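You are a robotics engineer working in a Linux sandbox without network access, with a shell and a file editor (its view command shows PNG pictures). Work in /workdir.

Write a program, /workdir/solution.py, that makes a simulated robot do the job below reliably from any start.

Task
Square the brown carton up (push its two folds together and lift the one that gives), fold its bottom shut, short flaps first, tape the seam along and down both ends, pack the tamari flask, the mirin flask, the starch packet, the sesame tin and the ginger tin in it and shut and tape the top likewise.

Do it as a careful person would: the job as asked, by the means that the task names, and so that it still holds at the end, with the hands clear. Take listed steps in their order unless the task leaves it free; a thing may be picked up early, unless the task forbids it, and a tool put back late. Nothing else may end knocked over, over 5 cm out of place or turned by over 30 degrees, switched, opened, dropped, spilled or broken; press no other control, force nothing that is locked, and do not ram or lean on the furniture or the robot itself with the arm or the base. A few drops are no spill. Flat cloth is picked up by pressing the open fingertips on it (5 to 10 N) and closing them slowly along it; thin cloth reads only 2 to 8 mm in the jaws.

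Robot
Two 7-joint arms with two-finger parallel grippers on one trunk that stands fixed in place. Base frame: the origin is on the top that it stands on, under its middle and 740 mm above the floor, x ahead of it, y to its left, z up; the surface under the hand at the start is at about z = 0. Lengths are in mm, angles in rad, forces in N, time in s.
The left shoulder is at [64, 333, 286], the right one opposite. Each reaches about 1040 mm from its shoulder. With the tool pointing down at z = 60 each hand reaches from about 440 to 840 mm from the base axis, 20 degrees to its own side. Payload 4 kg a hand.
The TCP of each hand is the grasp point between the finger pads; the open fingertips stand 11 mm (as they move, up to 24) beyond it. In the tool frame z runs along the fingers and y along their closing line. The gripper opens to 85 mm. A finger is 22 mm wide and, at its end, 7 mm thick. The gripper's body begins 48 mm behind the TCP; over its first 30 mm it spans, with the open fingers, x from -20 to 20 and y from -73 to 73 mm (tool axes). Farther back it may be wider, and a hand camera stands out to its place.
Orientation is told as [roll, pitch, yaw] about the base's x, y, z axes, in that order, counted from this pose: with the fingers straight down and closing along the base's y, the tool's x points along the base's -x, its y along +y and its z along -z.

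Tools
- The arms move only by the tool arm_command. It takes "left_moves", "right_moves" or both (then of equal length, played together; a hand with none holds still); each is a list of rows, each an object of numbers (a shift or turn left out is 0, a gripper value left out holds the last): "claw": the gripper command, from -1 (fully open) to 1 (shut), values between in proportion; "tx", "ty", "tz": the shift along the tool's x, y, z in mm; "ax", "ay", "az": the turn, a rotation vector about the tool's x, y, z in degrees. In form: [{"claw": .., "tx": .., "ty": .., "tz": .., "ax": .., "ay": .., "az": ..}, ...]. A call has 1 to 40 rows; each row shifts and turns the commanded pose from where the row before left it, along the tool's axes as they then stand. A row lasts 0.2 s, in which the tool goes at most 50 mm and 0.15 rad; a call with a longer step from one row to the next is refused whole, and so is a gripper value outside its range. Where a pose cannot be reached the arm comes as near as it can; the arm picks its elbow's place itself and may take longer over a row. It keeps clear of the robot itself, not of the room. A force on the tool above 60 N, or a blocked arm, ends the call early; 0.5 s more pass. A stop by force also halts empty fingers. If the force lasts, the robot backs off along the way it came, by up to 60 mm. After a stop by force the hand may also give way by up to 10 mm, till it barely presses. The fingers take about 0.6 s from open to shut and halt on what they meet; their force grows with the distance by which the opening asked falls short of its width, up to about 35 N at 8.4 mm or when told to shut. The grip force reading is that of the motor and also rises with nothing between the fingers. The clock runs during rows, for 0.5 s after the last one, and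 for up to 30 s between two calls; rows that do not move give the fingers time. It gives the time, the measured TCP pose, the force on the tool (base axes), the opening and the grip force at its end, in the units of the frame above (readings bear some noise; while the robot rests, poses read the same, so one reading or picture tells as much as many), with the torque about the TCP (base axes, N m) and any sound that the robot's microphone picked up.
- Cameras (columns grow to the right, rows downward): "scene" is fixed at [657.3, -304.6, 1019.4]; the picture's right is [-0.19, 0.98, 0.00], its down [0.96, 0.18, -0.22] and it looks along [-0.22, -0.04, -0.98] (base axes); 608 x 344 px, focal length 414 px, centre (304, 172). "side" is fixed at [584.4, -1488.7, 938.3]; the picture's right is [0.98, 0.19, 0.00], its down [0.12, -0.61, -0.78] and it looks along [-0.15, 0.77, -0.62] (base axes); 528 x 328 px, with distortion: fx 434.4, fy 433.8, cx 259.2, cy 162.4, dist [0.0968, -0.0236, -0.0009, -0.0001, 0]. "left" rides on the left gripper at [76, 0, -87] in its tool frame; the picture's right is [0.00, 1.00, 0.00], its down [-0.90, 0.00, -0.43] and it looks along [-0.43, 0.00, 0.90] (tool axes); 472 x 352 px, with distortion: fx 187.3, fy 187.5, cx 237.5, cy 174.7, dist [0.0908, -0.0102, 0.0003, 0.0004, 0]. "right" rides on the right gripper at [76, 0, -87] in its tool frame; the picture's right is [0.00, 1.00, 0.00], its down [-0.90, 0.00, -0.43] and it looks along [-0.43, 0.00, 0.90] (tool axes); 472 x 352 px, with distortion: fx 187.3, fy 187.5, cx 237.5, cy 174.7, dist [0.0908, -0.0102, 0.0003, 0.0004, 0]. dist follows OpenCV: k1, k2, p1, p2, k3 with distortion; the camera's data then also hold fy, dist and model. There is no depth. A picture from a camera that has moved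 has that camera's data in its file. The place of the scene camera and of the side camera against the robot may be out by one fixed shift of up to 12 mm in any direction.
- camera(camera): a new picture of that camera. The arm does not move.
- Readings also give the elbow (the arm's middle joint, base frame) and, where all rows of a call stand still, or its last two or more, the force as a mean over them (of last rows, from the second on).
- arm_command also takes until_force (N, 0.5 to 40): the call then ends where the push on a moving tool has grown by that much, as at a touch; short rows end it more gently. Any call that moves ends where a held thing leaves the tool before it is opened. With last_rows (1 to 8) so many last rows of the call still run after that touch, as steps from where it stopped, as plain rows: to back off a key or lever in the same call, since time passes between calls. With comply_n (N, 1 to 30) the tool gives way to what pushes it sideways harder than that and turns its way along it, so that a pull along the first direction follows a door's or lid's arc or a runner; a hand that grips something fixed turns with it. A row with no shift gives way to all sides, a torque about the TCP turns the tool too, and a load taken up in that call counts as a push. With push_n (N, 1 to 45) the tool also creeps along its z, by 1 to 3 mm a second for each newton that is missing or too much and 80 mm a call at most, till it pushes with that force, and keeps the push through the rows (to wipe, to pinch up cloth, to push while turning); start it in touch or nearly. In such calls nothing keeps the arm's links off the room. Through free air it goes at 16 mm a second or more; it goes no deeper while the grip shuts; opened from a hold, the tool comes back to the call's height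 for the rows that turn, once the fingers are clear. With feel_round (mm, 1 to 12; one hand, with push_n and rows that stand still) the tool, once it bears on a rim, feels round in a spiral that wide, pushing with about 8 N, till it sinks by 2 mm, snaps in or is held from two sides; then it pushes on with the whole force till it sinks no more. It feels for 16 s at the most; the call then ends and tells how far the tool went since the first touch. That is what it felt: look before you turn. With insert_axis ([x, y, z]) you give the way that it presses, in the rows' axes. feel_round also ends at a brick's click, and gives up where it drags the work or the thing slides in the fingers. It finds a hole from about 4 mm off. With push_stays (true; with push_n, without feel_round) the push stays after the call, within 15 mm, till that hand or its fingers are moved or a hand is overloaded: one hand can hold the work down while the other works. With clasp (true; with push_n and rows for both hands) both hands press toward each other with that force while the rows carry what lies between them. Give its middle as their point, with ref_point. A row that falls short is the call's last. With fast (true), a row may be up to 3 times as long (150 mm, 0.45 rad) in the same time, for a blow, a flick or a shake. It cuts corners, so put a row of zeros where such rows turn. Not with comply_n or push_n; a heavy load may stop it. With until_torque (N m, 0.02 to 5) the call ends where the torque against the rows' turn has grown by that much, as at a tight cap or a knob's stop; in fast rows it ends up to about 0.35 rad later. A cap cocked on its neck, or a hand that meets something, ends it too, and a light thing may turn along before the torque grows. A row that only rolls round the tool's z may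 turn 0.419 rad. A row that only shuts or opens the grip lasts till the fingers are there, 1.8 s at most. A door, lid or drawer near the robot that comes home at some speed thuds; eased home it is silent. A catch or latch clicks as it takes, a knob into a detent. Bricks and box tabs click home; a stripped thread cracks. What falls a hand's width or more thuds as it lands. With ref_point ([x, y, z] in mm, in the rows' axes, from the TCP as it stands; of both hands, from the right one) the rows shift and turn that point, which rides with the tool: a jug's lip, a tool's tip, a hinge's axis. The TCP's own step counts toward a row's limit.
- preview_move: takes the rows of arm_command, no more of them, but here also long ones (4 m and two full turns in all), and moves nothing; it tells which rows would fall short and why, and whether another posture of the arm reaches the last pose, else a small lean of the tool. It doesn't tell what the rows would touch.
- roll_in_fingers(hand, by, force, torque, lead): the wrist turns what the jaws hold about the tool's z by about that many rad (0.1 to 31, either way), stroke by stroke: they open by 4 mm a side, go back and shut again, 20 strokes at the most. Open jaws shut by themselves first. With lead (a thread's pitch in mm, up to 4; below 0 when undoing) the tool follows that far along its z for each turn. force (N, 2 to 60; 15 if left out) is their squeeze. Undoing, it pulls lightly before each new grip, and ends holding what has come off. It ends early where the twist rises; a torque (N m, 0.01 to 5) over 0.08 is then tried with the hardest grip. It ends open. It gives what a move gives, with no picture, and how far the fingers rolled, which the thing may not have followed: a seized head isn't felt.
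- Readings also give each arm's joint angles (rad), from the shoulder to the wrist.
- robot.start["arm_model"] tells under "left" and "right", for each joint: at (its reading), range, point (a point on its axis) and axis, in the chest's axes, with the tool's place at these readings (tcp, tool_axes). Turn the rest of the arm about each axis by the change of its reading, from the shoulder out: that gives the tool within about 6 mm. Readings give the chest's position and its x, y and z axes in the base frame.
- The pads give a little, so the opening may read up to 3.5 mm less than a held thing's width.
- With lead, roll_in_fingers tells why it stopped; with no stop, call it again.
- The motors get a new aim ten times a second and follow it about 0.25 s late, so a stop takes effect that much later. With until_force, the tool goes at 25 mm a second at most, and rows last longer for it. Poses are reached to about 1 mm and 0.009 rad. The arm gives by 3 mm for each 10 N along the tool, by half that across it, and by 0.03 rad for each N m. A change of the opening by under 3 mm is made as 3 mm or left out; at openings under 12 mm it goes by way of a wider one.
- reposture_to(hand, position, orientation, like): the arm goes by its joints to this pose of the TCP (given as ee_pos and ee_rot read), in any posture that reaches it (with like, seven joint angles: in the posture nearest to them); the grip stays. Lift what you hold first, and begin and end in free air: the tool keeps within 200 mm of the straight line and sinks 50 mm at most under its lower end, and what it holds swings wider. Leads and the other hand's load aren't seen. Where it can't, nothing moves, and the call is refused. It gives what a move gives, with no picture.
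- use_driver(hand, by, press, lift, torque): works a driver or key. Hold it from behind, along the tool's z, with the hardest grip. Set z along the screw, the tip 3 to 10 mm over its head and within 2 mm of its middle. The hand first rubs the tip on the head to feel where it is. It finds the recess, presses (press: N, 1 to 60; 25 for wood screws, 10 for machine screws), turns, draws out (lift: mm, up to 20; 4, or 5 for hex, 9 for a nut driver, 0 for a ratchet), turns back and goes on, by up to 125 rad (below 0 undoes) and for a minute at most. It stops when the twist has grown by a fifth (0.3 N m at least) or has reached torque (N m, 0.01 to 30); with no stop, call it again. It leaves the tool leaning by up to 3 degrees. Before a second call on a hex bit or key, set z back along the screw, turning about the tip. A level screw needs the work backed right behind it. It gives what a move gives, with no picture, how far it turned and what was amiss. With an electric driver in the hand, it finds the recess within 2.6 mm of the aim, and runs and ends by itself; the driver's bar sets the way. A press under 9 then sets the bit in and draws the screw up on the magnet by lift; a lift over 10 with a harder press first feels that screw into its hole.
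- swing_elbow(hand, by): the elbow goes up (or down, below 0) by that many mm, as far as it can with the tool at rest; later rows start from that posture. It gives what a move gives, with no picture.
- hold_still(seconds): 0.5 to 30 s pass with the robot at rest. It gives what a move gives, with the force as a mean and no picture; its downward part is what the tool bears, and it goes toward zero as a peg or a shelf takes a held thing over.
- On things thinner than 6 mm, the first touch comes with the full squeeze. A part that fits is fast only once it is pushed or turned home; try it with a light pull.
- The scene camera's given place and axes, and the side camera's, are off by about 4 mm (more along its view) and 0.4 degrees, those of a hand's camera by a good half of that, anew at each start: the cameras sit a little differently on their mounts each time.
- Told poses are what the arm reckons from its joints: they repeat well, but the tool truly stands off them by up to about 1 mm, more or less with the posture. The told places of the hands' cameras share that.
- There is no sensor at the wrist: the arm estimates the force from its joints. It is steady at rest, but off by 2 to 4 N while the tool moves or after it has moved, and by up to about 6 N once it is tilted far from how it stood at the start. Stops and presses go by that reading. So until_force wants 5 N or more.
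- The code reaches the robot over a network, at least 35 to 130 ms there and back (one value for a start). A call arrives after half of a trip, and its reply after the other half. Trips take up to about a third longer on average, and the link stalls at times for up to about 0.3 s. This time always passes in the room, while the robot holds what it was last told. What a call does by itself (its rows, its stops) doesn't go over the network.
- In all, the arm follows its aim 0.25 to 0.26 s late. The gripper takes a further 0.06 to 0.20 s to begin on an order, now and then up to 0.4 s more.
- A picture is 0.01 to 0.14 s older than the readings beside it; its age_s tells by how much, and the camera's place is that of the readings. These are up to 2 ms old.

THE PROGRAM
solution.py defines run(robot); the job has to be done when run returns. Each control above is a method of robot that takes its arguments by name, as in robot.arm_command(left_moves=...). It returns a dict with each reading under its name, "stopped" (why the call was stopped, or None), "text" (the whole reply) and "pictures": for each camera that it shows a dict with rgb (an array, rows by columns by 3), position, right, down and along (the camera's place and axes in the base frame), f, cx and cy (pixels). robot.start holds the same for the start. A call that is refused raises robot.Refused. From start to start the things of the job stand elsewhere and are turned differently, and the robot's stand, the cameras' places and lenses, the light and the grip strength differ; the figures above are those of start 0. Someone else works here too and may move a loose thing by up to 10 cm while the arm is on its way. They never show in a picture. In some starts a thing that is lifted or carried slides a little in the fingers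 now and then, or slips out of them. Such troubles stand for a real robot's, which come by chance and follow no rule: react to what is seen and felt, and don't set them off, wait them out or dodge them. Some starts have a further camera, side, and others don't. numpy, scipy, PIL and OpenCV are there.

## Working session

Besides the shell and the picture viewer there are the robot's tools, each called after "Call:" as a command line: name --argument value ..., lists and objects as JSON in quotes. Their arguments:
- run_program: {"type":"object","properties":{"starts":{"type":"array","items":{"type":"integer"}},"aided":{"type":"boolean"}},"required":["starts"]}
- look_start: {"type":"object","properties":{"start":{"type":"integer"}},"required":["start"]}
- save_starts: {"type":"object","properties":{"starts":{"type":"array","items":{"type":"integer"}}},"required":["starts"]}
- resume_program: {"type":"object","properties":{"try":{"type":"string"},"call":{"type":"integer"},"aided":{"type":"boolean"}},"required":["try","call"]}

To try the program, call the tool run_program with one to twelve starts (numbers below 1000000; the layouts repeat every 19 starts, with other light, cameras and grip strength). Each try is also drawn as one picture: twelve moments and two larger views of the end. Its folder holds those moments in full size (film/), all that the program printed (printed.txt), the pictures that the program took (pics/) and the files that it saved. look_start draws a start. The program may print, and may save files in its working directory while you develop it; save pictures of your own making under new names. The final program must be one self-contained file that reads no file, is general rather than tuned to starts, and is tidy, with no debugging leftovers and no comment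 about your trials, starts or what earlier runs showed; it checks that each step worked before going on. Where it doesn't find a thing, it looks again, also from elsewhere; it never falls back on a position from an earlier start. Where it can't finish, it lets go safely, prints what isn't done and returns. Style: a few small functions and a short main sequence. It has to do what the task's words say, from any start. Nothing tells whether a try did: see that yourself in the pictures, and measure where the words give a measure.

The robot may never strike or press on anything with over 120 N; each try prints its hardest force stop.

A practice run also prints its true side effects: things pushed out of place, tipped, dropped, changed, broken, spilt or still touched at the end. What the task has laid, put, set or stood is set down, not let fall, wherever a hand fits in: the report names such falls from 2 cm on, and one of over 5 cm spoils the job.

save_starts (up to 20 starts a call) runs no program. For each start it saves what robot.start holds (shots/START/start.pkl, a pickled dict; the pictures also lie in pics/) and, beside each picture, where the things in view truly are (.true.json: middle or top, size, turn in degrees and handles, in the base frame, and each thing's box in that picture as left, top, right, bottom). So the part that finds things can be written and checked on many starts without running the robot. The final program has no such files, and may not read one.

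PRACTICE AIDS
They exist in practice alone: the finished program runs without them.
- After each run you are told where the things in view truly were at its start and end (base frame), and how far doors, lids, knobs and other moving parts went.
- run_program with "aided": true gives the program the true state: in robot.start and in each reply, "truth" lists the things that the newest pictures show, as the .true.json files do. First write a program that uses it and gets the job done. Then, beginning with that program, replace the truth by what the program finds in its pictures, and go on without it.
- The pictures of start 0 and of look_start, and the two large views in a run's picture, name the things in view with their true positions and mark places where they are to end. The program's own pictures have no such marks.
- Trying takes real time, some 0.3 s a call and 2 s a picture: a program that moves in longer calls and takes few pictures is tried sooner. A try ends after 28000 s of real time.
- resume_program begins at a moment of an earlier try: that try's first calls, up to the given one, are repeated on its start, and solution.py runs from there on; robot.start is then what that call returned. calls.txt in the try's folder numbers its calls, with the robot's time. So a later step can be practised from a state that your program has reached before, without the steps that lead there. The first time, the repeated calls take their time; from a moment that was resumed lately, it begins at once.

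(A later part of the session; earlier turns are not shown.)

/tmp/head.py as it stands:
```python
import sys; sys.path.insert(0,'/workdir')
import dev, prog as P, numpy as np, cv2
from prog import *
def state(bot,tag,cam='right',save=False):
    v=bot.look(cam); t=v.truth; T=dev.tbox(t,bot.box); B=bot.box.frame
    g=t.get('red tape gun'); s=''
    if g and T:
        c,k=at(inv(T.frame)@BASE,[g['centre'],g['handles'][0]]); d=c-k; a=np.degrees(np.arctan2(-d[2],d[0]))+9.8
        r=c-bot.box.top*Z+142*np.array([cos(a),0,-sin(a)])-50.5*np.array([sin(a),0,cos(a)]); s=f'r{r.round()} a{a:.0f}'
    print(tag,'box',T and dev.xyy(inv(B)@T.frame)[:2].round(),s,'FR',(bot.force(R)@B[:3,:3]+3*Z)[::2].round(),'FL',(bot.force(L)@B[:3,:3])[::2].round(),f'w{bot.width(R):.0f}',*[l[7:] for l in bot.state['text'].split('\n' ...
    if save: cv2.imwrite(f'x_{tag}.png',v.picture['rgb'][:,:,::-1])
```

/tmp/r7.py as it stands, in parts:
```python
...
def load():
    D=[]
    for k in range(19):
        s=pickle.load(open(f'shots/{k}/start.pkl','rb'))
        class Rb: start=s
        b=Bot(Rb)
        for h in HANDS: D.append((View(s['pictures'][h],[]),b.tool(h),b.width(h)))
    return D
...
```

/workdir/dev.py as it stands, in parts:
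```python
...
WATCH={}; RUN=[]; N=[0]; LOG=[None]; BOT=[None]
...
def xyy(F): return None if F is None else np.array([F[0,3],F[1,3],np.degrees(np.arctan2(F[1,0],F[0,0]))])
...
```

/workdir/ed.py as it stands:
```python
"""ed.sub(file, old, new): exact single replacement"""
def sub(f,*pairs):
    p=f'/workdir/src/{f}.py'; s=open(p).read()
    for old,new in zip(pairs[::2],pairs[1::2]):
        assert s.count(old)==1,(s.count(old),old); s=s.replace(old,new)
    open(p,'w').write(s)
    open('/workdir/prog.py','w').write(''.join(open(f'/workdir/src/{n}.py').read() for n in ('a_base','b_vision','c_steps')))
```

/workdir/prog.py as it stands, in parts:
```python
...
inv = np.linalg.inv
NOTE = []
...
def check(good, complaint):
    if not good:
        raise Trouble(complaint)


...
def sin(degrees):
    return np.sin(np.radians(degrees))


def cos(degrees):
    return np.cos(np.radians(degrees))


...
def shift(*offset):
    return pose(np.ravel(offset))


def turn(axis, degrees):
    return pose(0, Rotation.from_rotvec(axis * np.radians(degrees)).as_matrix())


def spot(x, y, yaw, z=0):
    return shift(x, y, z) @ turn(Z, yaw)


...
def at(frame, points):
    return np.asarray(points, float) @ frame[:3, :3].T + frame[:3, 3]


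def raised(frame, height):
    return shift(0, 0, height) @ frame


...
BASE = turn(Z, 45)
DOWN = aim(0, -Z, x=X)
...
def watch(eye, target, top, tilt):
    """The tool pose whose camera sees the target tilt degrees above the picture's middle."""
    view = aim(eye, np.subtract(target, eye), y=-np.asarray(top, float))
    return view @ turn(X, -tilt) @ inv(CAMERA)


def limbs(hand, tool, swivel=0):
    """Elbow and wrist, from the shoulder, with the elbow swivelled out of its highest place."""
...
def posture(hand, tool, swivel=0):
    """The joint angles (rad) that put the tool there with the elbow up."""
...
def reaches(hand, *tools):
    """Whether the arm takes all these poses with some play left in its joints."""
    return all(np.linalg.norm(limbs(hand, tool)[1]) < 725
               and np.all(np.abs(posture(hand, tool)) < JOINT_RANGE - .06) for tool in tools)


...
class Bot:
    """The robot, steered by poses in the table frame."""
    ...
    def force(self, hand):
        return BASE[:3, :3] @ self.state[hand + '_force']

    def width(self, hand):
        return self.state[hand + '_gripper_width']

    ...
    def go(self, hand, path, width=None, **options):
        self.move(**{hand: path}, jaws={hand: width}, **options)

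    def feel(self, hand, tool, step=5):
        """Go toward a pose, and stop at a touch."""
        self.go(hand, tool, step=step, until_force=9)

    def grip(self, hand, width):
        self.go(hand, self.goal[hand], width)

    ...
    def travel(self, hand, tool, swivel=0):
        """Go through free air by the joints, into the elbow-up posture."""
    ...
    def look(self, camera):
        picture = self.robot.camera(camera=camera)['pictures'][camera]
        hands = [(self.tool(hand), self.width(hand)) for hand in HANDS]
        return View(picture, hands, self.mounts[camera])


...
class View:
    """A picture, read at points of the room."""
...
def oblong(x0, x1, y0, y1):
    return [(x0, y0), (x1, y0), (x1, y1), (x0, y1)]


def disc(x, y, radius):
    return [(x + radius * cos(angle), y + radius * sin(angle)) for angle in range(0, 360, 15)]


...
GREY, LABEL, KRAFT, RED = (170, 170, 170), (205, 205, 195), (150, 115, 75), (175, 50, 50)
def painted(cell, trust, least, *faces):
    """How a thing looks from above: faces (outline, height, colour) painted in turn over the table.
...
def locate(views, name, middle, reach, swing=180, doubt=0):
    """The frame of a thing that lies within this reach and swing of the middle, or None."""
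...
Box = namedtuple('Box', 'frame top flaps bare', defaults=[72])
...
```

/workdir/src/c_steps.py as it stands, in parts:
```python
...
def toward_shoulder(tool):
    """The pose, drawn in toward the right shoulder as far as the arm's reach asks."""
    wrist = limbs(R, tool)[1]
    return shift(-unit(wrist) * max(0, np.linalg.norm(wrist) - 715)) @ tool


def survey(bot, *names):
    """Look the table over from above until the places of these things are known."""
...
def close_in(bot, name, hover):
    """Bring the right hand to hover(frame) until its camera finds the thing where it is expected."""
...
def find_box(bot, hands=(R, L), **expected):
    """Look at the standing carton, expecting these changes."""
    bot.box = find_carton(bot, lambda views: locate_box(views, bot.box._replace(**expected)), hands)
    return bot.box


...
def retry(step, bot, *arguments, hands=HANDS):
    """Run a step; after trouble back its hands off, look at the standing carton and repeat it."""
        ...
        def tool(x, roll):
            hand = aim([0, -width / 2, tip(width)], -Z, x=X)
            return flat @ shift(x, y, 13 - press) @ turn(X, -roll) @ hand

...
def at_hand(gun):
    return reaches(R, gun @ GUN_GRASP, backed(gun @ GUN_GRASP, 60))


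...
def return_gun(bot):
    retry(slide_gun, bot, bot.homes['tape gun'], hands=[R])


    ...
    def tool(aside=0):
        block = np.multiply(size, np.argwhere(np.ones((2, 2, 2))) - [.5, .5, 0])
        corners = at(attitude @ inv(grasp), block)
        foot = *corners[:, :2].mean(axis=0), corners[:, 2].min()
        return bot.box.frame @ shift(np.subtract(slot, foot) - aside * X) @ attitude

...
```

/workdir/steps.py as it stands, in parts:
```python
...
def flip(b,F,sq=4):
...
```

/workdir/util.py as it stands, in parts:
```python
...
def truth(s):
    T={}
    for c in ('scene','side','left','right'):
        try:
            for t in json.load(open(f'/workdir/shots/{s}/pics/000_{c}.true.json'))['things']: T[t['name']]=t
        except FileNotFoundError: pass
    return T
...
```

View /workdir/v/a.png

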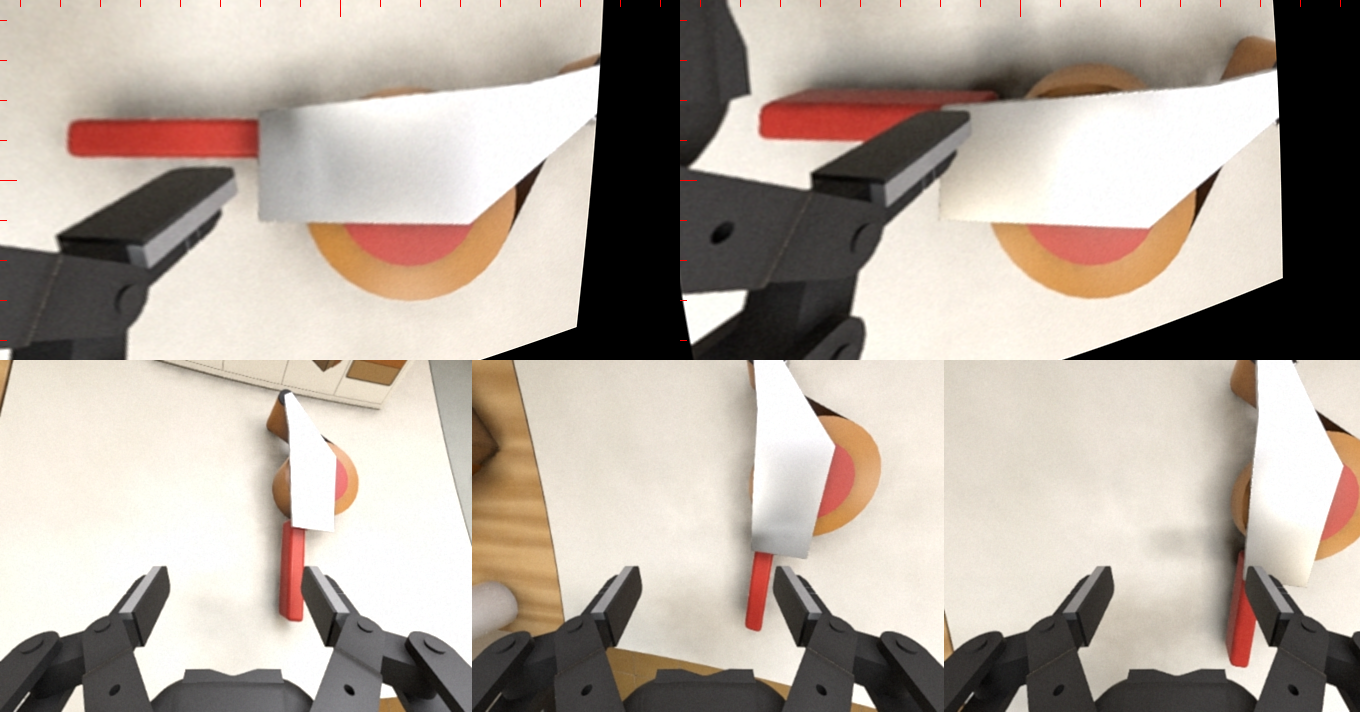

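```bash
cd /workdir; cat > e_tmp.py <<'E'
from ed import sub
sub('b_vision',
"""         'tape gun': painted(14, .8, .85, (oblong(-150, -22, -28, -8), 42, RED), (disc(36.5, 9.5, 54), 55, (185, 120, 55)),
                             (disc(36.5, 9.5, 38), 55, RED), (disc(142, -50.5, 11.5), 55, (45, 45, 45)))}""",
"""         'tape gun': painted(14, .8, .85, (oblong(-150, -22, -28, -8), 42, RED),
                             (disc(36.5, 9.5, 54), 55, TAPE), (disc(36.5, 9.5, 38), 55, RED),
                             (disc(142, -50.5, 11.5), 55, (45, 45, 45))),
         'overturned gun': painted(14, .8, .85, (oblong(-150, -40, 8, 28), 38, RED),
                                   (disc(36.5, -9.5, 54), 54, TAPE), (disc(36.5, -9.5, 38), 54, RED),
                                   ([(-41, -20), (64, -21), (148, 52), (-41, 35)], 58, (220, 220, 220)))}""",
"GREY, LABEL, KRAFT, RED = (170, 170, 170), (205, 205, 195), (150, 115, 75), (175, 50, 50)",
"GREY, LABEL, KRAFT = (170, 170, 170), (205, 205, 195), (150, 115, 75)\nRED, TAPE = (175, 50, 50), (185, 120, 55)")
E
python3 e_tmp.py; cat > /tmp/t9.py <<'E'
import cv2,pickle,glob,numpy as np,sys
sys.path.insert(0,'/workdir'); import dev,util,prog as P
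from prog import *
def mk(v): return View(v['picture'],v['hands'],v['mount'])
V=pickle.load(open('runs/093_start394/flip.pkl','rb')); T=spot(796.9,-2.1,85)
for v in V:
    r=locate([mk(v)],'overturned gun',T@spot(20,10,10),110,40,1); print(dev.xyy(inv(T)@r),'%.2f'%P.NOTE[-1])
for f in sorted(glob.glob('runs/091_start394/see/*_locate.pkl')):
    n=int(f.split('/')[-1][:3]); d=pickle.load(open(f,'rb'))
    if 385<n<415 or d['args'][1]=='tape gun' and n<385:
        a=d['args']; o=[]
        for name in ('overturned gun','tape gun'):
            r=locate([mk(v) for v in a[0]],name,a[2],a[3],a[4],2); o+=[dev.xyy(r),'%.2f'%P.NOTE[-1]]
        print(n,*o)
for spin in (0,180):
  for a in (0,30,60): print(spin,a,posture(R,spot(887,-100,90,250)@turn(Y,-a)@turn(Z,spin)@DOWN),np.linalg.norm(limbs(R,spot(887,-100,90,250)@turn(Y,-a)@turn(Z,spin)@DOWN)[1]))
E
python3 /tmp/t9.py
```

```text
[-0.9 -0.5 -0.8] 0.29
[-1.6 -0.7  0. ] 0.13
[-0.5 -1.7 -0.5] 0.20
[ 1.3 -0.6 -1.2] 0.12
109 [1045.3  -48.5  113.6] -0.15 [1049.9  -47.4   90.4] 0.34
112 [1040.5  -48.   107.5] -0.09 [1048.4  -46.9   90.1] 0.64
117 [944.6 -27.4 108.9] -0.07 [950.8 -25.7  90. ] 0.64
120 [945.3 -27.6 109.5] -0.14 [951.9 -26.8  90. ] 0.42
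362 [941.7 -28.5 107.6] -0.15 [949.5 -27.7  90. ] 0.43
390 [797.2  -4.9  84.9] 0.20 [804.3  -8.3  69.8] -0.43
394 [797.2  -4.7  84.9] 0.18 [808.3  -7.7  74.8] -0.44
398 [797.7  -3.8  84.1] 0.25 [748.7 -78.1 -93.6] -0.48
402 [796.7  -4.1  84.6] 0.29 [802.9  -6.9  67.5] -0.46
410 [797.1  -4.3  84.9] 0.21 [806.7  -7.8  72.4] -0.44
0 0 [-0.6  0.8  0.   0.8 -0.   1.5  1.4] 675.7725846645466
0 30 [-0.9  0.8  0.   0.9 -0.5  1.5  1.8] 656.8977834613354
0 60 [-1.1  1.   0.   1.  -1.   1.6  2.1] 647.357515983726
180 0 [-0.6  0.8  0.   0.8 -0.   1.5 -1.7] 675.7725846645466
180 30 [-0.9  0.8  0.   0.9 -0.5  1.5 -1.4] 656.8977834613354
180 60 [-1.1  1.   0.   1.  -1.   1.6 -1.1] 647.357515983726
```

```bash
cd /workdir; cat > e_tmp.py <<'E'
from ed import sub
sub('c_steps',
'''def slide_gun(bot, goal):''',
'''def right_gun(bot):
    """Let an overturned gun swing from the end of its handle, and lay it down on its plate."""
    def on_nose(nose, angle, slope=0):
        """The hand at the end of the handle when the gun leans on its nose at an angle."""
        point = -275 * cos(angle), 0, 27 + 275 * sin(angle)
        return nose @ shift(point) @ turn(Y, -slope) @ turn(Z, spin) @ DOWN

    def hover(frame):
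        return toward_shoulder(watch(at(frame, [-40, 0, 300]), frame[:3, 3], Y, 15))

    nose = close_in(bot, 'overturned gun', hover) @ shift(145, 17, 0)
    spin = 0 if reaches(R, nose @ shift(-275, 0, 100) @ DOWN) else 180
    del bot.places['overturned gun']
    bot.travel(R, raised(on_nose(nose, 0), 110))
    bot.go(R, raised(on_nose(nose, 0), 30), 55)
    bot.feel(R, on_nose(nose, 0))
    bot.grip(R, 19.5)
    bot.go(R, [on_nose(nose, angle) for angle in range(10, 91, 10)], step=15)
    bot.go(R, raised(bot.goal[R], 45), step=15, wait=4)
    bot.grip(R, 0)
    check(18 < bot.width(R) < 27, 'the handle of the tape gun is not between the fingers')
    nose, spin = spot(887, 120, 90), 180 - spin
    bot.travel(R, raised(on_nose(nose, 75, 50), 60))
    bot.go(R, on_nose(nose, 50, 50), step=15)
    bot.grip(R, 19.5)
    bot.go(R, [on_nose(nose, angle, angle) for angle in range(45, -1, -5)], step=12)
    bot.grip(R, 55)
    bot.go(R, raised(bot.goal[R], 100), 85)


def slide_gun(bot, goal):''')
E
python3 e_tmp.py; cat /tmp/head.py - > solution.py <<'E'
def main(robot):
    bot=Bot(robot); bot.mounts['side']=0; bot.mounts['scene']=0
    mv=Bot.move
    def move(s,*a,**k):
        if 'right' in k and isinstance(k['right'],list):
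            for p in k['right']: move(s,**{**k,'right':p})
            return
        mv(s,*a,**k); v=s.look(R); g=v.truth.get('red tape gun'); print(s.tool(R)[:3,3].round(),s.force(R),s.width(R),s.state['right_grip_force'],g and (at(BASE,g['centre']).round(),g['yaw']+45,g['tilt'],at(inv(s.tool(R))@BASE,g['handles'][0]).round()))
    Bot.move=move
    right_gun(bot)
    survey(bot,'tape gun'); print(dev.xyy(bot.places['tape gun']))
def run(robot): dev.RUN.append('091_start394'); dev.go(robot,main)
E
```

```text
(no output)
```

Call:
resume_program --try "091_start394" --call 386 --aided true

```text
start 394: the program ran to its end; ended at 1075 s after 49 calls; force stops 0; side effects: carton back top is still touched; carton front top is still touched; tape gun is still touched; picture: runs/094_start394/film.png
truly, at the start (base frame, mm): tamari flask middle [235.0, -528.0, 17.0], turned -21.0 degrees; brown carton inside top [409.0, -588.0, 74.0], turned -45.0 degrees; mirin flask middle [280.0, -434.0, 17.0], turned -49.0 degrees; starch packet middle [335.0, -376.0, 18.0], turned -40.0 degrees; sesame tin middle [494.0, -271.0, 19.0], turned 35.0 degrees; ginger tin middle [422.0, -245.0, 20.0], turned 58.0 degrees; brown carton left top flap middle [474.0, -480.0, 8.0], turned to 0.0 degrees (shut 90.0, open 0.0); brown carton left wall middle [418.0, -537.0, 8.0], turned to 2.0 degrees (shut 90.0, open 0.0); brown carton front top flap middle [498.0, -499.0, 2.0], turned to 0.0 degrees (shut 90.0, open 0.0); brown carton left bottom flap middle [361.0, -593.0, 8.0], turned to 0.0 degrees (shut 90.0, open 0.0); brown carton front bottom flap middle [380.0, -617.0, 2.0], turned to 0.0 degrees (shut 90.0, open 0.0); brown carton back top flap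 middle [597.0, -598.0, 11.0], turned to 0.0 degrees (shut 90.0, open 0.0); brown carton back wall middle [538.0, -657.0, 11.0], turned to 178.0 degrees (shut 90.0, open 0.0); brown carton back bottom flap middle [479.0, -716.0, 11.0], turned to 0.0 degrees (shut 90.0, open 0.0); brown carton right top flap middle [616.0, -622.0, 4.0], turned to -0.0 degrees (shut 90.0, open 0.0); brown carton right wall middle [559.0, -678.0, 4.0], turned to 2.0 degrees (shut 90.0, open 0.0)
truly, at the end (base frame, mm): brown carton middle [208.0, -55.0, 50.0], turned 73.0 degrees; brown carton left top flap middle [258.0, -138.0, 94.0], turned to 89.7 degrees (shut 90.0, open 0.0); brown carton front top flap middle [243.0, -66.0, 98.0], turned to 90.0 degrees (shut 90.0, open 0.0); brown carton back top flap middle [313.0, -84.0, 102.0], turned to 83.0 degrees (shut 90.0, open 0.0); brown carton left wall middle [248.0, -173.0, 50.0], turned to 88.8 degrees (shut 90.0, open 0.0); brown carton left bottom flap middle [258.0, -138.0, 5.0], turned to 89.7 degrees (shut 90.0, open 0.0); brown carton back wall middle [347.0, -95.0, 50.0], turned to 91.2 degrees (shut 90.0, open 0.0); brown carton right top flap middle [297.0, -12.0, 94.0], turned to 89.7 degrees (shut 90.0, open 0.0); red tape gun middle [693.0, -453.0, 197.0], turned 46.0 degrees; carton leaflet middle [771.0, -325.0, 133.0], turned -45.0 degrees
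truly, parts that move: brown carton left top flap turns from 90 (shut) to 0 (open) degrees: 0 at the start, 0 to 89.7 on the way, 89.7 at the end; brown carton left wall turns from 90 (shut) to 0 (open) degrees: 2 at the start, 2 to 88.9 on the way, 88.8 at the end; brown carton front top flap turns from 90 (shut) to 0 (open) degrees: 0 at the start, 0 to 90 on the way, 90 at the end; brown carton left bottom flap turns from 90 (shut) to 0 (open) degrees: 0 at the start, 0 to 89.7 on the way, 89.7 at the end; brown carton front bottom flap turns from 90 (shut) to 0 (open) degrees: 0 at the start, 0 to 0 on the way, 0 at the end; brown carton back top flap turns from 90 (shut) to 0 (open) degrees: 0 at the start, 0 to 83 on the way, 83 at the end; brown carton back wall turns from 90 (shut) to 0 (open) degrees: 178 at the start, 91.1 to 178 on the way, 91.2 at the end; brown carton back bottom flap turns from 90 (shut) to 0 (open) degrees: 0 at the start, 0 to 0 on the way, 0 at the end
[341. 101. 368.] [-0.   1.1  0.5] 84.7 0.1 None
[ 770. -131.   57.] [0.5 0.2 0.5] 54.7 0.2 (array([797.,  -2.,  27.]), 85.0, 176, array([38., -1., 36.]))
[ 770. -131.   26.] [0.7 0.1 0.3] 54.7 0.1 (array([797.,  -2.,  27.]), 85.0, 176, array([38., -1.,  5.]))
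[ 770. -131.   27.] [0.8 0.5 0.5] 22.1 12.8 (array([798.,  -1.,  27.]), 85.0, 176, array([38., -1.,  6.]))
[ 770. -127.   74.] [-0.4  0.2 -3.1] 22.1 12.8 (array([798.,   4.,  46.]), 85.0, 172, array([40.,  0., 14.]))
[ 771. -115.  121.] [ 1.2 -0.6 -1.9] 22.1 13.0 (array([799.,  13.,  70.]), 85.0, 162, array([41.,  0., 21.]))
[773. -95. 164.] [ 0.3  0.3 -3. ] 22.1 12.6 (array([800.,  25.,  92.]), 85.0, 152, array([40.,  0., 28.]))
[775. -68. 204.] [ 0.4  0.1 -3.4] 22.1 12.6 (array([802.,  42., 111.]), 85.0, 142, array([38., -0., 36.]))
[778. -34. 238.] [ 0.9 -0.6 -1.5] 22.1 13.1 (array([803.,  62., 127.]), 86.0, 132, array([35.,  0., 41.]))
[782.   6. 265.] [ 1.  -0.7 -3.1] 22.1 12.8 (array([805.,  86., 139.]), 86.0, 123, array([30., -0., 47.]))
[785.  49. 285.] [ 0.  -1.1 -0.9] 22.1 13.5 (array([807., 110., 148.]), 86.0, 113, array([25., -0., 51.]))
[789.  96. 298.] [-0.6  0.8 -1.4] 22.1 12.6 (array([809., 139., 152.]), 88.0, 104, array([21.,  0., 55.]))
[793. 142. 303.] [ 0.3 -1.1  0.9] 22.1 12.5 (array([811., 170., 154.]), 90.0, 98, array([17., -1., 57.]))
[793. 143. 347.] [ 0.5  0.6 -3.5] 22.1 12.7 (array([811., 170., 197.]), 90.0, 98, array([16., -1., 57.]))
[793. 143. 347.] [ 1.2  0.1 -3.6] 22.1 32.8 (array([810., 170., 197.]), 91.0, 97, array([17., -0., 57.]))
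TROUBLE the right arm finds no way ['right_gun:1009', 'travel:287']
```

```bash
cd /workdir; grep TROUBLE runs/094_start394/log.txt | cut -c1-300 | head -3; python3 - <<'E'
import sys; sys.path.insert(0,'/workdir'); import dev
from prog import *
np.set_printoptions(precision=2)
def on_nose(nose, angle, slope,spin):
    return nose @ shift(-275 * cos(angle), 0, 27 + 275 * sin(angle)) @ turn(Y, -slope) @ turn(Z, spin) @ DOWN
for spin in (0,180):
  for nose in (spot(887,120,90),spot(850,100,90),spot(850,100,70)):
    for t in (raised(on_nose(nose,75,50,spin),60),on_nose(nose,50,50,spin),on_nose(nose,0,0,spin)): print(spin,posture(R,t),np.linalg.norm(limbs(R,t)[1]).round())
print(posture(R,spot(793,143,85,347)@DOWN))
E
```

```text
right_gun:1009 TROUBLE a move was refused: it found no way there; nothing moved
right_gun:1009 TROUBLE a move was refused: it found no way there; nothing moved
right_gun:1009 TROUBLE a move was refused: it found no way there; nothing moved
0 [-0.78  0.79  0.    0.88 -0.88  1.5   1.64] 666.0
0 [-0.95  0.89  0.    1.05 -0.86  1.45  1.96] 638.0
0 [-0.73  1.    0.    1.18 -0.    0.97  1.51] 614.0
0 [-0.82  0.68  0.    1.08 -0.88  1.47  1.74] 633.0
0 [-1.    0.81  0.    1.22 -0.86  1.43  2.05] 606.0
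0 [-0.76  0.92  0.    1.36 -0.    0.86  1.54] 577.0
0 [-0.78  0.43 -0.    1.52 -0.96  1.07  1.66] 539.0
0 [-1.01  0.53 -0.    1.79 -1.08  1.04  2.13] 469.0
0 [-0.72  0.77 -0.    1.73 -0.    0.64  1.15] 484.0
180 [-0.78  0.79  0.    0.88 -0.88  1.5  -1.5 ] 666.0
180 [-0.95  0.89  0.    1.05 -0.86  1.45 -1.18] 638.0
180 [-0.73  1.    0.    1.18 -0.    0.97 -1.63] 614.0
180 [-0.82  0.68  0.    1.08 -0.88  1.47 -1.4 ] 633.0
180 [-1.    0.81  0.    1.22 -0.86  1.43 -1.09] 606.0
180 [-0.76  0.92  0.    1.36 -0.    0.86 -1.6 ] 577.0
180 [-0.78  0.43 -0.    1.52 -0.96  1.07 -1.48] 539.0
180 [-1.01  0.53 -0.    1.79 -1.08  1.04 -1.01] 469.0
180 [-0.72  0.77 -0.    1.73  0.    0.64 -1.99] 484.0
[-0.21  0.84 -0.    0.43  0.    1.86  0.91]
```

```bash
cd /workdir; python3 - <<'E'
import sys; sys.path.insert(0,'/workdir'); import dev
from prog import *
np.set_printoptions(precision=2)
for yaw in (0,180): print(posture(R,spot(840,-20,yaw,350)@DOWN))
E
cat > e_tmp.py <<'E'
from ed import sub
sub('c_steps',
'''    bot.go(R, [on_nose(nose, angle) for angle in range(10, 91, 10)], step=15)
    bot.go(R, raised(bot.goal[R], 45), step=15, wait=4)
''','''    bot.go(R, [on_nose(nose @ shift(-1.5 * angle, 0, 0), angle) for angle in range(10, 91, 10)], step=15)
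    bot.go(R, raised(bot.goal[R], 45), step=15, wait=4)
''',
'''    nose, spin = spot(887, 120, 90), 180 - spin
''','''    nose, spin = spot(860, 110, 90), 180 - spin
    bot.travel(R, spot(840, -20, 180, 350) @ DOWN)
''')
E
python3 e_tmp.py
```

```text
[-0.49  0.73 -0.    0.65  0.    1.76 -0.29]
[-0.49  0.73 -0.    0.65  0.    1.76  2.85]
```

```bash
cd /workdir; cat > e_tmp.py <<'E'
from ed import sub
sub('c_steps','spot(840, -20, 180, 350) @ DOWN','shift(840, -20, 350) @ DOWN')
E
python3 e_tmp.py
```

```text
(no output)
```

Call:
resume_program --try "091_start394" --call 386 --aided true

```text
start 394: the program ran to its end; ended at 1080 s after 50 calls; force stops 0; side effects: carton back top is still touched; carton front top is still touched; tape gun is still touched; picture: runs/095_start394/film.png
truly, at the start (base frame, mm): tamari flask middle [235.0, -528.0, 17.0], turned -21.0 degrees; brown carton inside top [409.0, -588.0, 74.0], turned -45.0 degrees; mirin flask middle [280.0, -434.0, 17.0], turned -49.0 degrees; starch packet middle [335.0, -376.0, 18.0], turned -40.0 degrees; sesame tin middle [494.0, -271.0, 19.0], turned 35.0 degrees; ginger tin middle [422.0, -245.0, 20.0], turned 58.0 degrees; brown carton left top flap middle [474.0, -480.0, 8.0], turned to 0.0 degrees (shut 90.0, open 0.0); brown carton left wall middle [418.0, -537.0, 8.0], turned to 2.0 degrees (shut 90.0, open 0.0); brown carton front top flap middle [498.0, -499.0, 2.0], turned to 0.0 degrees (shut 90.0, open 0.0); brown carton left bottom flap middle [361.0, -593.0, 8.0], turned to 0.0 degrees (shut 90.0, open 0.0); brown carton front bottom flap middle [380.0, -617.0, 2.0], turned to 0.0 degrees (shut 90.0, open 0.0); brown carton back top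 flap middle [597.0, -598.0, 11.0], turned to 0.0 degrees (shut 90.0, open 0.0); brown carton back wall middle [538.0, -657.0, 11.0], turned to 178.0 degrees (shut 90.0, open 0.0); brown carton back bottom flap middle [479.0, -716.0, 11.0], turned to 0.0 degrees (shut 90.0, open 0.0); brown carton right top flap middle [616.0, -622.0, 4.0], turned to -0.0 degrees (shut 90.0, open 0.0); brown carton right wall middle [559.0, -678.0, 4.0], turned to 2.0 degrees (shut 90.0, open 0.0)
truly, at the end (base frame, mm): brown carton middle [208.0, -55.0, 50.0], turned 73.0 degrees; brown carton left top flap middle [258.0, -138.0, 94.0], turned to 89.7 degrees (shut 90.0, open 0.0); brown carton front top flap middle [243.0, -66.0, 98.0], turned to 90.0 degrees (shut 90.0, open 0.0); brown carton back top flap middle [313.0, -84.0, 102.0], turned to 83.0 degrees (shut 90.0, open 0.0); brown carton left wall middle [248.0, -173.0, 50.0], turned to 88.8 degrees (shut 90.0, open 0.0); brown carton left bottom flap middle [258.0, -138.0, 5.0], turned to 89.7 degrees (shut 90.0, open 0.0); brown carton back wall middle [347.0, -95.0, 50.0], turned to 91.2 degrees (shut 90.0, open 0.0); brown carton right top flap middle [297.0, -12.0, 94.0], turned to 89.7 degrees (shut 90.0, open 0.0); red tape gun middle [592.0, -643.0, 200.0], turned -41.0 degrees; carton leaflet middle [771.0, -325.0, 133.0], turned -45.0 degrees
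truly, parts that move: brown carton left top flap turns from 90 (shut) to 0 (open) degrees: 0 at the start, 0 to 89.7 on the way, 89.7 at the end; brown carton left wall turns from 90 (shut) to 0 (open) degrees: 2 at the start, 2 to 88.9 on the way, 88.8 at the end; brown carton front top flap turns from 90 (shut) to 0 (open) degrees: 0 at the start, 0 to 90 on the way, 90 at the end; brown carton left bottom flap turns from 90 (shut) to 0 (open) degrees: 0 at the start, 0 to 89.7 on the way, 89.7 at the end; brown carton front bottom flap turns from 90 (shut) to 0 (open) degrees: 0 at the start, 0 to 0 on the way, 0 at the end; brown carton back top flap turns from 90 (shut) to 0 (open) degrees: 0 at the start, 0 to 83 on the way, 83 at the end; brown carton back wall turns from 90 (shut) to 0 (open) degrees: 178 at the start, 91.1 to 178 on the way, 91.2 at the end; brown carton back bottom flap turns from 90 (shut) to 0 (open) degrees: 0 at the start, 0 to 0 on the way, 0 at the end
[341. 101. 368.] [-0.   1.1  0.5] 84.7 0.1 None
[ 770. -131.   57.] [0.4 0.1 0.5] 54.7 0.0 (array([797.,  -2.,  27.]), 85.0, 176, array([38., -1., 36.]))
[ 770. -131.   27.] [ 0.8 -0.4  0.4] 54.7 0.0 (array([797.,  -2.,  27.]), 85.0, 176, array([38., -1.,  6.]))
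[ 769. -131.   28.] [0.6 0.  0.5] 22.1 12.5 (array([798.,  -1.,  27.]), 85.0, 176, array([38., -0.,  6.]))
[ 768. -142.   75.] [ 0.4 -0.4 -1.9] 22.1 12.7 (array([798., -11.,  46.]), 85.0, 172, array([41.,  0., 14.]))
[ 768. -144.  121.] [-0.1  0.4 -1.9] 22.1 14.2 (array([798., -17.,  70.]), 85.0, 162, array([41., -1., 22.]))
[ 769. -139.  164.] [-0.1  0.8 -2.2] 22.1 14.0 (array([797., -19.,  92.]), 85.0, 152, array([40., -0., 28.]))
[ 770. -127.  204.] [-0.6 -0.4 -1.5] 22.1 12.6 (array([797., -16., 111.]), 85.0, 142, array([38.,  0., 36.]))
[ 772. -108.  238.] [ 0.8 -0.6 -1.7] 22.1 13.1 (array([797., -12., 127.]), 85.0, 133, array([35.,  0., 42.]))
[774. -84. 265.] [ 0.7  0.3 -2.5] 22.1 13.6 (array([797.,  -4., 139.]), 86.0, 123, array([31., -0., 47.]))
[777. -56. 286.] [ 0.2 -1.2 -1.1] 22.1 12.9 (array([798.,   5., 147.]), 86.0, 113, array([26., -1., 53.]))
[779. -24. 298.] [-0.4 -1.6 -4.1] 22.1 13.5 (array([799.,  20., 152.]), 87.0, 105, array([21.,  0., 56.]))
[782.   8. 302.] [ 1.2 -0.4 -4.4] 22.1 13.2 (array([801.,  45., 153.]), 88.0, 102, array([18., -1., 57.]))
[782.   8. 347.] [ 0.3  0.  -3.1] 22.1 13.5 (array([800.,  41., 197.]), 88.0, 100, array([18., -1., 58.]))
[782.   9. 348.] [ 0.4 -0.2 -3.9] 22.1 32.8 (array([801.,  42., 198.]), 88.0, 100, array([18., -1., 58.]))
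TROUBLE the right arm finds no way ['right_gun:1010', 'travel:287']
```

```bash
cd /workdir; cat > e_tmp.py <<'E'
from ed import sub
sub('c_steps','raised(on_nose(nose, 75, 50), 60)','raised(on_nose(nose, 50, 50), 90)')
E
python3 e_tmp.py
```

```text
(no output)
```

Call:
resume_program --try "091_start394" --call 386 --aided true

```text
start 394: the program ran to its end; ended at 1079 s after 50 calls; force stops 0; side effects: carton back top is still touched; carton front top is still touched; tape gun is still touched; picture: runs/096_start394/film.png
truly, at the start (base frame, mm): tamari flask middle [235.0, -528.0, 17.0], turned -21.0 degrees; brown carton inside top [409.0, -588.0, 74.0], turned -45.0 degrees; mirin flask middle [280.0, -434.0, 17.0], turned -49.0 degrees; starch packet middle [335.0, -376.0, 18.0], turned -40.0 degrees; sesame tin middle [494.0, -271.0, 19.0], turned 35.0 degrees; ginger tin middle [422.0, -245.0, 20.0], turned 58.0 degrees; brown carton left top flap middle [474.0, -480.0, 8.0], turned to 0.0 degrees (shut 90.0, open 0.0); brown carton left wall middle [418.0, -537.0, 8.0], turned to 2.0 degrees (shut 90.0, open 0.0); brown carton front top flap middle [498.0, -499.0, 2.0], turned to 0.0 degrees (shut 90.0, open 0.0); brown carton left bottom flap middle [361.0, -593.0, 8.0], turned to 0.0 degrees (shut 90.0, open 0.0); brown carton front bottom flap middle [380.0, -617.0, 2.0], turned to 0.0 degrees (shut 90.0, open 0.0); brown carton back top flap middle [597.0, -598.0, 11.0], turned to 0.0 degrees (shut 90.0, open 0.0); brown carton back wall middle [538.0, -657.0, 11.0], turned to 178.0 degrees (shut 90.0, open 0.0); brown carton back bottom flap middle [479.0, -716.0, 11.0], turned to 0.0 degrees (shut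 90.0, open 0.0); brown carton right top flap middle [616.0, -622.0, 4.0], turned to -0.0 degrees (shut 90.0, open 0.0); brown carton right wall middle [559.0, -678.0, 4.0], turned to 2.0 degrees (shut 90.0, open 0.0)
truly, at the end (base frame, mm): brown carton middle [208.0, -55.0, 50.0], turned 73.0 degrees; brown carton left top flap middle [258.0, -138.0, 94.0], turned to 89.7 degrees (shut 90.0, open 0.0); brown carton front top flap middle [243.0, -66.0, 98.0], turned to 90.0 degrees (shut 90.0, open 0.0); brown carton back top flap middle [313.0, -84.0, 102.0], turned to 83.0 degrees (shut 90.0, open 0.0); brown carton left wall middle [248.0, -173.0, 50.0], turned to 88.8 degrees (shut 90.0, open 0.0); brown carton left bottom flap middle [258.0, -138.0, 5.0], turned to 89.7 degrees (shut 90.0, open 0.0); brown carton back wall middle [347.0, -95.0, 50.0], turned to 91.2 degrees (shut 90.0, open 0.0); brown carton right top flap middle [297.0, -12.0, 94.0], turned to 89.7 degrees (shut 90.0, open 0.0); red tape gun middle [592.0, -642.0, 200.0], turned -41.0 degrees; carton leaflet middle [771.0, -325.0, 133.0], turned -45.0 degrees
truly, parts that move: brown carton left top flap turns from 90 (shut) to 0 (open) degrees: 0 at the start, 0 to 89.7 on the way, 89.7 at the end; brown carton left wall turns from 90 (shut) to 0 (open) degrees: 2 at the start, 2 to 88.9 on the way, 88.8 at the end; brown carton front top flap turns from 90 (shut) to 0 (open) degrees: 0 at the start, 0 to 90 on the way, 90 at the end; brown carton left bottom flap turns from 90 (shut) to 0 (open) degrees: 0 at the start, 0 to 89.7 on the way, 89.7 at the end; brown carton front bottom flap turns from 90 (shut) to 0 (open) degrees: 0 at the start, 0 to 0 on the way, 0 at the end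; brown carton back top flap turns from 90 (shut) to 0 (open) degrees: 0 at the start, 0 to 83 on the way, 83 at the end; brown carton back wall turns from 90 (shut) to 0 (open) degrees: 178 at the start, 91.1 to 178 on the way, 91.2 at the end; brown carton back bottom flap turns from 90 (shut) to 0 (open) degrees: 0 at the start, 0 to 0 on the way, 0 at the end
[341. 101. 368.] [-0.   1.1  0.5] 84.7 0.1 None
[ 770. -131.   57.] [0.9 1.1 0. ] 54.7 0.2 (array([797.,  -2.,  27.]), 85.0, 176, array([38., -1., 36.]))
[ 770. -131.   27.] [ 1.2  0.1 -0.2] 54.7 0.1 (array([797.,  -2.,  27.]), 85.0, 176, array([38., -1.,  6.]))
[ 769. -131.   27.] [1.  0.3 0. ] 22.1 12.8 (array([798.,  -1.,  27.]), 85.0, 176, array([38., -0.,  6.]))
[ 768. -142.   74.] [ 0.6 -0.4 -3. ] 22.1 12.9 (array([798., -11.,  47.]), 85.0, 172, array([40.,  0., 14.]))
[ 768. -144.  121.] [ 0.9 -0.1 -2.4] 22.1 12.9 (array([798., -17.,  70.]), 85.0, 162, array([41.,  1., 21.]))
[ 768. -139.  164.] [-0.   1.  -3.3] 22.1 13.4 (array([797., -19.,  92.]), 85.0, 152, array([40.,  0., 28.]))
[ 770. -127.  204.] [ 0.7 -0.8 -3.1] 22.1 12.6 (array([798., -17., 111.]), 85.0, 142, array([38., -1., 35.]))
[ 771. -108.  238.] [ 0.7  0.3 -2.8] 22.1 12.8 (array([797., -12., 127.]), 85.0, 133, array([35., -0., 42.]))
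[774. -84. 266.] [ 0.8 -0.5 -1.4] 22.1 13.8 (array([797.,  -5., 140.]), 86.0, 123, array([31., -1., 47.]))
[776. -56. 286.] [ 0.8  0.2 -2.5] 22.1 13.7 (array([798.,   6., 147.]), 87.0, 113, array([26., -1., 52.]))
[779. -24. 298.] [ 0.1 -0.1 -2.9] 22.1 13.9 (array([798.,  21., 152.]), 88.0, 105, array([22., -1., 55.]))
[782.   9. 302.] [-0.3 -1.1 -5. ] 22.1 13.7 (array([800.,  44., 154.]), 88.0, 101, array([19., -1., 57.]))
[782.   8. 347.] [ 0.8  0.9 -4.3] 22.1 13.9 (array([801.,  40., 197.]), 88.0, 100, array([18., -1., 57.]))
[782.   8. 347.] [ 0.7  0.6 -4.8] 22.1 31.7 (array([801.,  40., 198.]), 87.0, 100, array([18., -1., 57.]))
TROUBLE the right arm finds no way ['right_gun:1010', 'travel:287']
```

```bash
cd /workdir; cat > e_tmp.py <<'E'
from ed import sub
sub('c_steps','    bot.travel(R, raised(on_nose(nose, 50, 50), 90))','    bot.go(R, raised(on_nose(nose, 50, 50), 70))')
E
python3 e_tmp.py; sed -i "s/print(s.tool(R)\[:3,3\].round(),/s.tool(R)[0,3]>830 and print(np.round(s.state['right_joint angles'],1),s.tool(R)[:3,3].round(),/" solution.py
```

```text
(no output)
```

Call:
resume_program --try "091_start394" --call 386 --aided true

```text
start 394: the program ran to its end; ended at 1113 s after 74 calls; force stops 0; side effects: carton back top is still touched; carton front top is still touched; picture: runs/097_start394/film.png
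truly, at the start (base frame, mm): tamari flask middle [235.0, -528.0, 17.0], turned -21.0 degrees; brown carton inside top [409.0, -588.0, 74.0], turned -45.0 degrees; mirin flask middle [280.0, -434.0, 17.0], turned -49.0 degrees; starch packet middle [335.0, -376.0, 18.0], turned -40.0 degrees; sesame tin middle [494.0, -271.0, 19.0], turned 35.0 degrees; ginger tin middle [422.0, -245.0, 20.0], turned 58.0 degrees; brown carton left top flap middle [474.0, -480.0, 8.0], turned to 0.0 degrees (shut 90.0, open 0.0); brown carton left wall middle [418.0, -537.0, 8.0], turned to 2.0 degrees (shut 90.0, open 0.0); brown carton front top flap middle [498.0, -499.0, 2.0], turned to 0.0 degrees (shut 90.0, open 0.0); brown carton left bottom flap middle [361.0, -593.0, 8.0], turned to 0.0 degrees (shut 90.0, open 0.0); brown carton front bottom flap middle [380.0, -617.0, 2.0], turned to 0.0 degrees (shut 90.0, open 0.0); brown carton back top flap middle [597.0, -598.0, 11.0], turned to 0.0 degrees (shut 90.0, open 0.0); brown carton back wall middle [538.0, -657.0, 11.0], turned to 178.0 degrees (shut 90.0, open 0.0); brown carton back bottom flap middle [479.0, -716.0, 11.0], turned to 0.0 degrees (shut 90.0, open 0.0); brown carton right top flap middle [616.0, -622.0, 4.0], turned to -0.0 degrees (shut 90.0, open 0.0); brown carton right wall middle [559.0, -678.0, 4.0], turned to 2.0 degrees (shut 90.0, open 0.0)
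truly, at the end (base frame, mm): brown carton middle [209.0, -55.0, 50.0], turned 73.0 degrees; brown carton left top flap middle [258.0, -138.0, 94.0], turned to 89.7 degrees (shut 90.0, open 0.0); brown carton front top flap middle [243.0, -66.0, 98.0], turned to 90.0 degrees (shut 90.0, open 0.0); brown carton back top flap middle [313.0, -84.0, 102.0], turned to 83.1 degrees (shut 90.0, open 0.0); brown carton left wall middle [248.0, -172.0, 50.0], turned to 88.7 degrees (shut 90.0, open 0.0); brown carton left bottom flap middle [258.0, -138.0, 5.0], turned to 89.7 degrees (shut 90.0, open 0.0); brown carton back wall middle [347.0, -94.0, 50.0], turned to 91.3 degrees (shut 90.0, open 0.0); brown carton right top flap middle [298.0, -12.0, 94.0], turned to 89.7 degrees (shut 90.0, open 0.0); red tape gun middle [577.0, -618.0, 29.0], turned 46.0 degrees; chicken chunk middle [840.0, -921.0, 20.0], turned 135.0 degrees; carton leaflet middle [771.0, -325.0, 133.0], turned -45.0 degrees; chicken chunk middle [891.0, -870.0, 20.0], turned -163.0 degrees
truly, parts that move: brown carton left top flap turns from 90 (shut) to 0 (open) degrees: 0 at the start, 0 to 89.7 on the way, 89.7 at the end; brown carton left wall turns from 90 (shut) to 0 (open) degrees: 2 at the start, 2 to 88.9 on the way, 88.7 at the end; brown carton front top flap turns from 90 (shut) to 0 (open) degrees: 0 at the start, 0 to 90 on the way, 90 at the end; brown carton left bottom flap turns from 90 (shut) to 0 (open) degrees: 0 at the start, 0 to 89.7 on the way, 89.7 at the end; brown carton front bottom flap turns from 90 (shut) to 0 (open) degrees: 0 at the start, 0 to 0 on the way, 0 at the end; brown carton back top flap turns from 90 (shut) to 0 (open) degrees: 0 at the start, 0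 to 83.1 on the way, 83.1 at the end; brown carton back wall turns from 90 (shut) to 0 (open) degrees: 178 at the start, 91.1 to 178 on the way, 91.3 at the end; brown carton back bottom flap turns from 90 (shut) to 0 (open) degrees: 0 at the start, 0 to 0 on the way, 0 at the end
[-1.   0.8 -0.1  1.1 -0.8  1.5 -1.3] [859. -68. 308.] [-1.3  1.3 -2.5] 22.1 32.5 (array([844.,  11., 177.]), 89.0, 57, array([21., -0., 55.]))
[-1.   0.8 -0.1  1.2 -0.8  1.4 -1.1] [861. -68. 241.] [0.1 1.2 4.2] 22.1 32.9 (array([847.,  33., 125.]), 88.0, 46, array([16.,  0., 58.]))
[-1.   0.8 -0.1  1.2 -0.8  1.4 -1.1] [861. -68. 242.] [-0.4  2.7 -2. ] 22.1 13.7 (array([847.,  33., 125.]), 88.0, 46, array([16., -1., 58.]))
[-1.   0.8 -0.   1.2 -0.8  1.4 -1.1] [860. -86. 223.] [-1.2  0.6  1.1] 22.1 14.2 (array([846.,  24., 116.]), 88.0, 40, array([ 6., -0., 59.]))
[-1.   0.8 -0.   1.2 -0.7  1.4 -1.1] [ 860. -102.  205.] [ 1.1  1.4 -0.2] 22.1 13.3 (array([846.,  16., 107.]), 89.0, 35, array([-2., -1., 60.]))
[-0.9  0.8  0.   1.2 -0.7  1.3 -1.2] [ 860. -116.  186.] [ 0.1  2.8 -0.3] 22.1 14.0 (array([846.,   8.,  97.]), 89.0, 30, array([-10.,  -0.,  60.]))
[-0.9  0.8  0.1  1.2 -0.6  1.3 -1.2] [ 861. -128.  167.] [1.3 1.2 0.8] 22.1 13.9 (array([846.,   1.,  87.]), 89.0, 25, array([-17.,  -1.,  58.]))
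[-0.9  0.8  0.1  1.2 -0.6  1.2 -1.2] [ 860. -139.  144.] [ 0.8  0.4 -0.5] 22.1 13.4 (array([846.,  -6.,  75.]), 89.0, 19, array([-25.,  -1.,  53.]))
[-0.8  0.8  0.1  1.2 -0.5  1.2 -1.2] [ 860. -149.  122.] [0.7 0.8 0.2] 22.1 13.9 (array([846., -13.,  64.]), 89.0, 15, array([-31.,  -1.,  48.]))
[-0.8  0.9  0.2  1.3 -0.5  1.1 -1.2] [ 860. -156.  100.] [ 0.8  1.5 -1.2] 22.3 13.1 (array([845., -18.,  52.]), 89.0, 10, array([-36.,  -1.,  42.]))
[-0.7  0.9  0.2  1.3 -0.4  1.  -1.3] [ 860. -161.   76.] [ 0.3  1.4 -2.3] 22.1 14.0 (array([844., -21.,  39.]), 90.0, 5, array([-41.,  -1.,  36.]))
[-0.6  0.9  0.3  1.3 -0.4  1.  -1.3] [ 861. -164.   54.] [ 0.9 -0.2  2.8] 22.1 13.4 (array([844., -25.,  29.]), 90.0, 0, array([-43.,  -0.,  29.]))
[-0.6  0.9  0.3  1.3 -0.3  0.9 -1.4] [ 863. -165.   38.] [-2.1  0.1 15.5] 22.1 14.2 (array([844., -28.,  33.]), 90.0, 6, array([-43.,   0.,  16.]))
[-0.6  0.9  0.3  1.3 -0.3  0.9 -1.4] [ 862. -165.   39.] [0.6 0.7 0.6] 54.7 0.1 (array([845., -29.,  29.]), 91.0, 0, array([-43.,  -1.,  10.]))
[-0.6  0.8  0.4  1.2 -0.3  1.1 -1.4] [ 860. -165.  128.] [0.6 0.4 0.1] 85.2 0.1 (array([845., -29.,  29.]), 91.0, 0, array([-43.,  -3.,  99.]))
[-0.6  0.8  0.4  1.2 -0.3  1.1 -1.4] [ 860. -165.  127.] [0.4 0.5 0.1] 85.2 0.0 (array([845., -29.,  29.]), 91.0, 0, array([-43.,  -3.,  98.]))
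[844.1 -31.4  90.2]
done
```

```bash
cd /workdir; cat > e_tmp.py <<'E'
from ed import sub
sub('c_steps','for angle in range(45, -1, -5)], step=12)\n    bot.grip(R, 55)\n    bot.go(R, raised(bot.goal[R], 100), 85)\n',
'''for angle in range(44, 0, -5)], step=12)
    bot.carrying = None
    bot.grip(R, 55)
    bot.go(R, raised(bot.goal[R], 100), 85)


def find_gun(bot):
    """Where the gun lies; one that a fall has overturned is righted first."""
    if 'tape gun' not in bot.places:
        try:
            survey(bot, 'tape gun')
        except Trouble:
            right_gun(bot)
            survey(bot, 'tape gun')
    return bot.places['tape gun']
''',
'''    bot.grip(R, 19.5)
    bot.go(R, [on_nose(nose @''','''    bot.grip(R, 19.5)
    bot.carrying = 'overturned gun'
    bot.go(R, [on_nose(nose @''',
'''    bot.grip(R, 85)
    gun = close_in(bot, 'tape gun', hover)
    bot.homes''','''    find_gun(bot)
    bot.grip(R, 85)
    gun = close_in(bot, 'tape gun', hover)
    bot.homes''',
'''    if 'tape gun' not in bot.places:
        survey(bot, 'tape gun')
    if not at_hand(bot.places['tape gun']):
''','''    if not at_hand(find_gun(bot)):
''',
'''    check(min(find_box(bot, [R], flaps=(90,) * 4).flaps[2:]) > 75, 'a long flap is not shut')
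    retry(fetch_gun, bot, hands=[R])
''','''    pressing = bot.goal[L]
    check(min(find_box(bot, [R], flaps=(90,) * 4).flaps[2:]) > 75, 'a long flap is not shut')
    retry(fetch_gun, bot, hands=[R])
    bot.go(L, pressing)  # any stop of the other hand lets this one go slack
''')
E
python3 e_tmp.py; cat /tmp/head.py - > solution.py <<'E'
def main(robot):
    bot=Bot(robot); bot.box=Box(spot(250.5,142.8,118.6),100,(90,90,46,48)); bot.homes['tape gun']=spot(1048.4,-46.9,90.1)
    dev.WATCH.update(press_long_flaps='right')
    retry(seal,bot); return_gun(bot)
def run(robot): dev.RUN.append('091_start394'); dev.go(robot,main)
E
```

```text
(no output)
```

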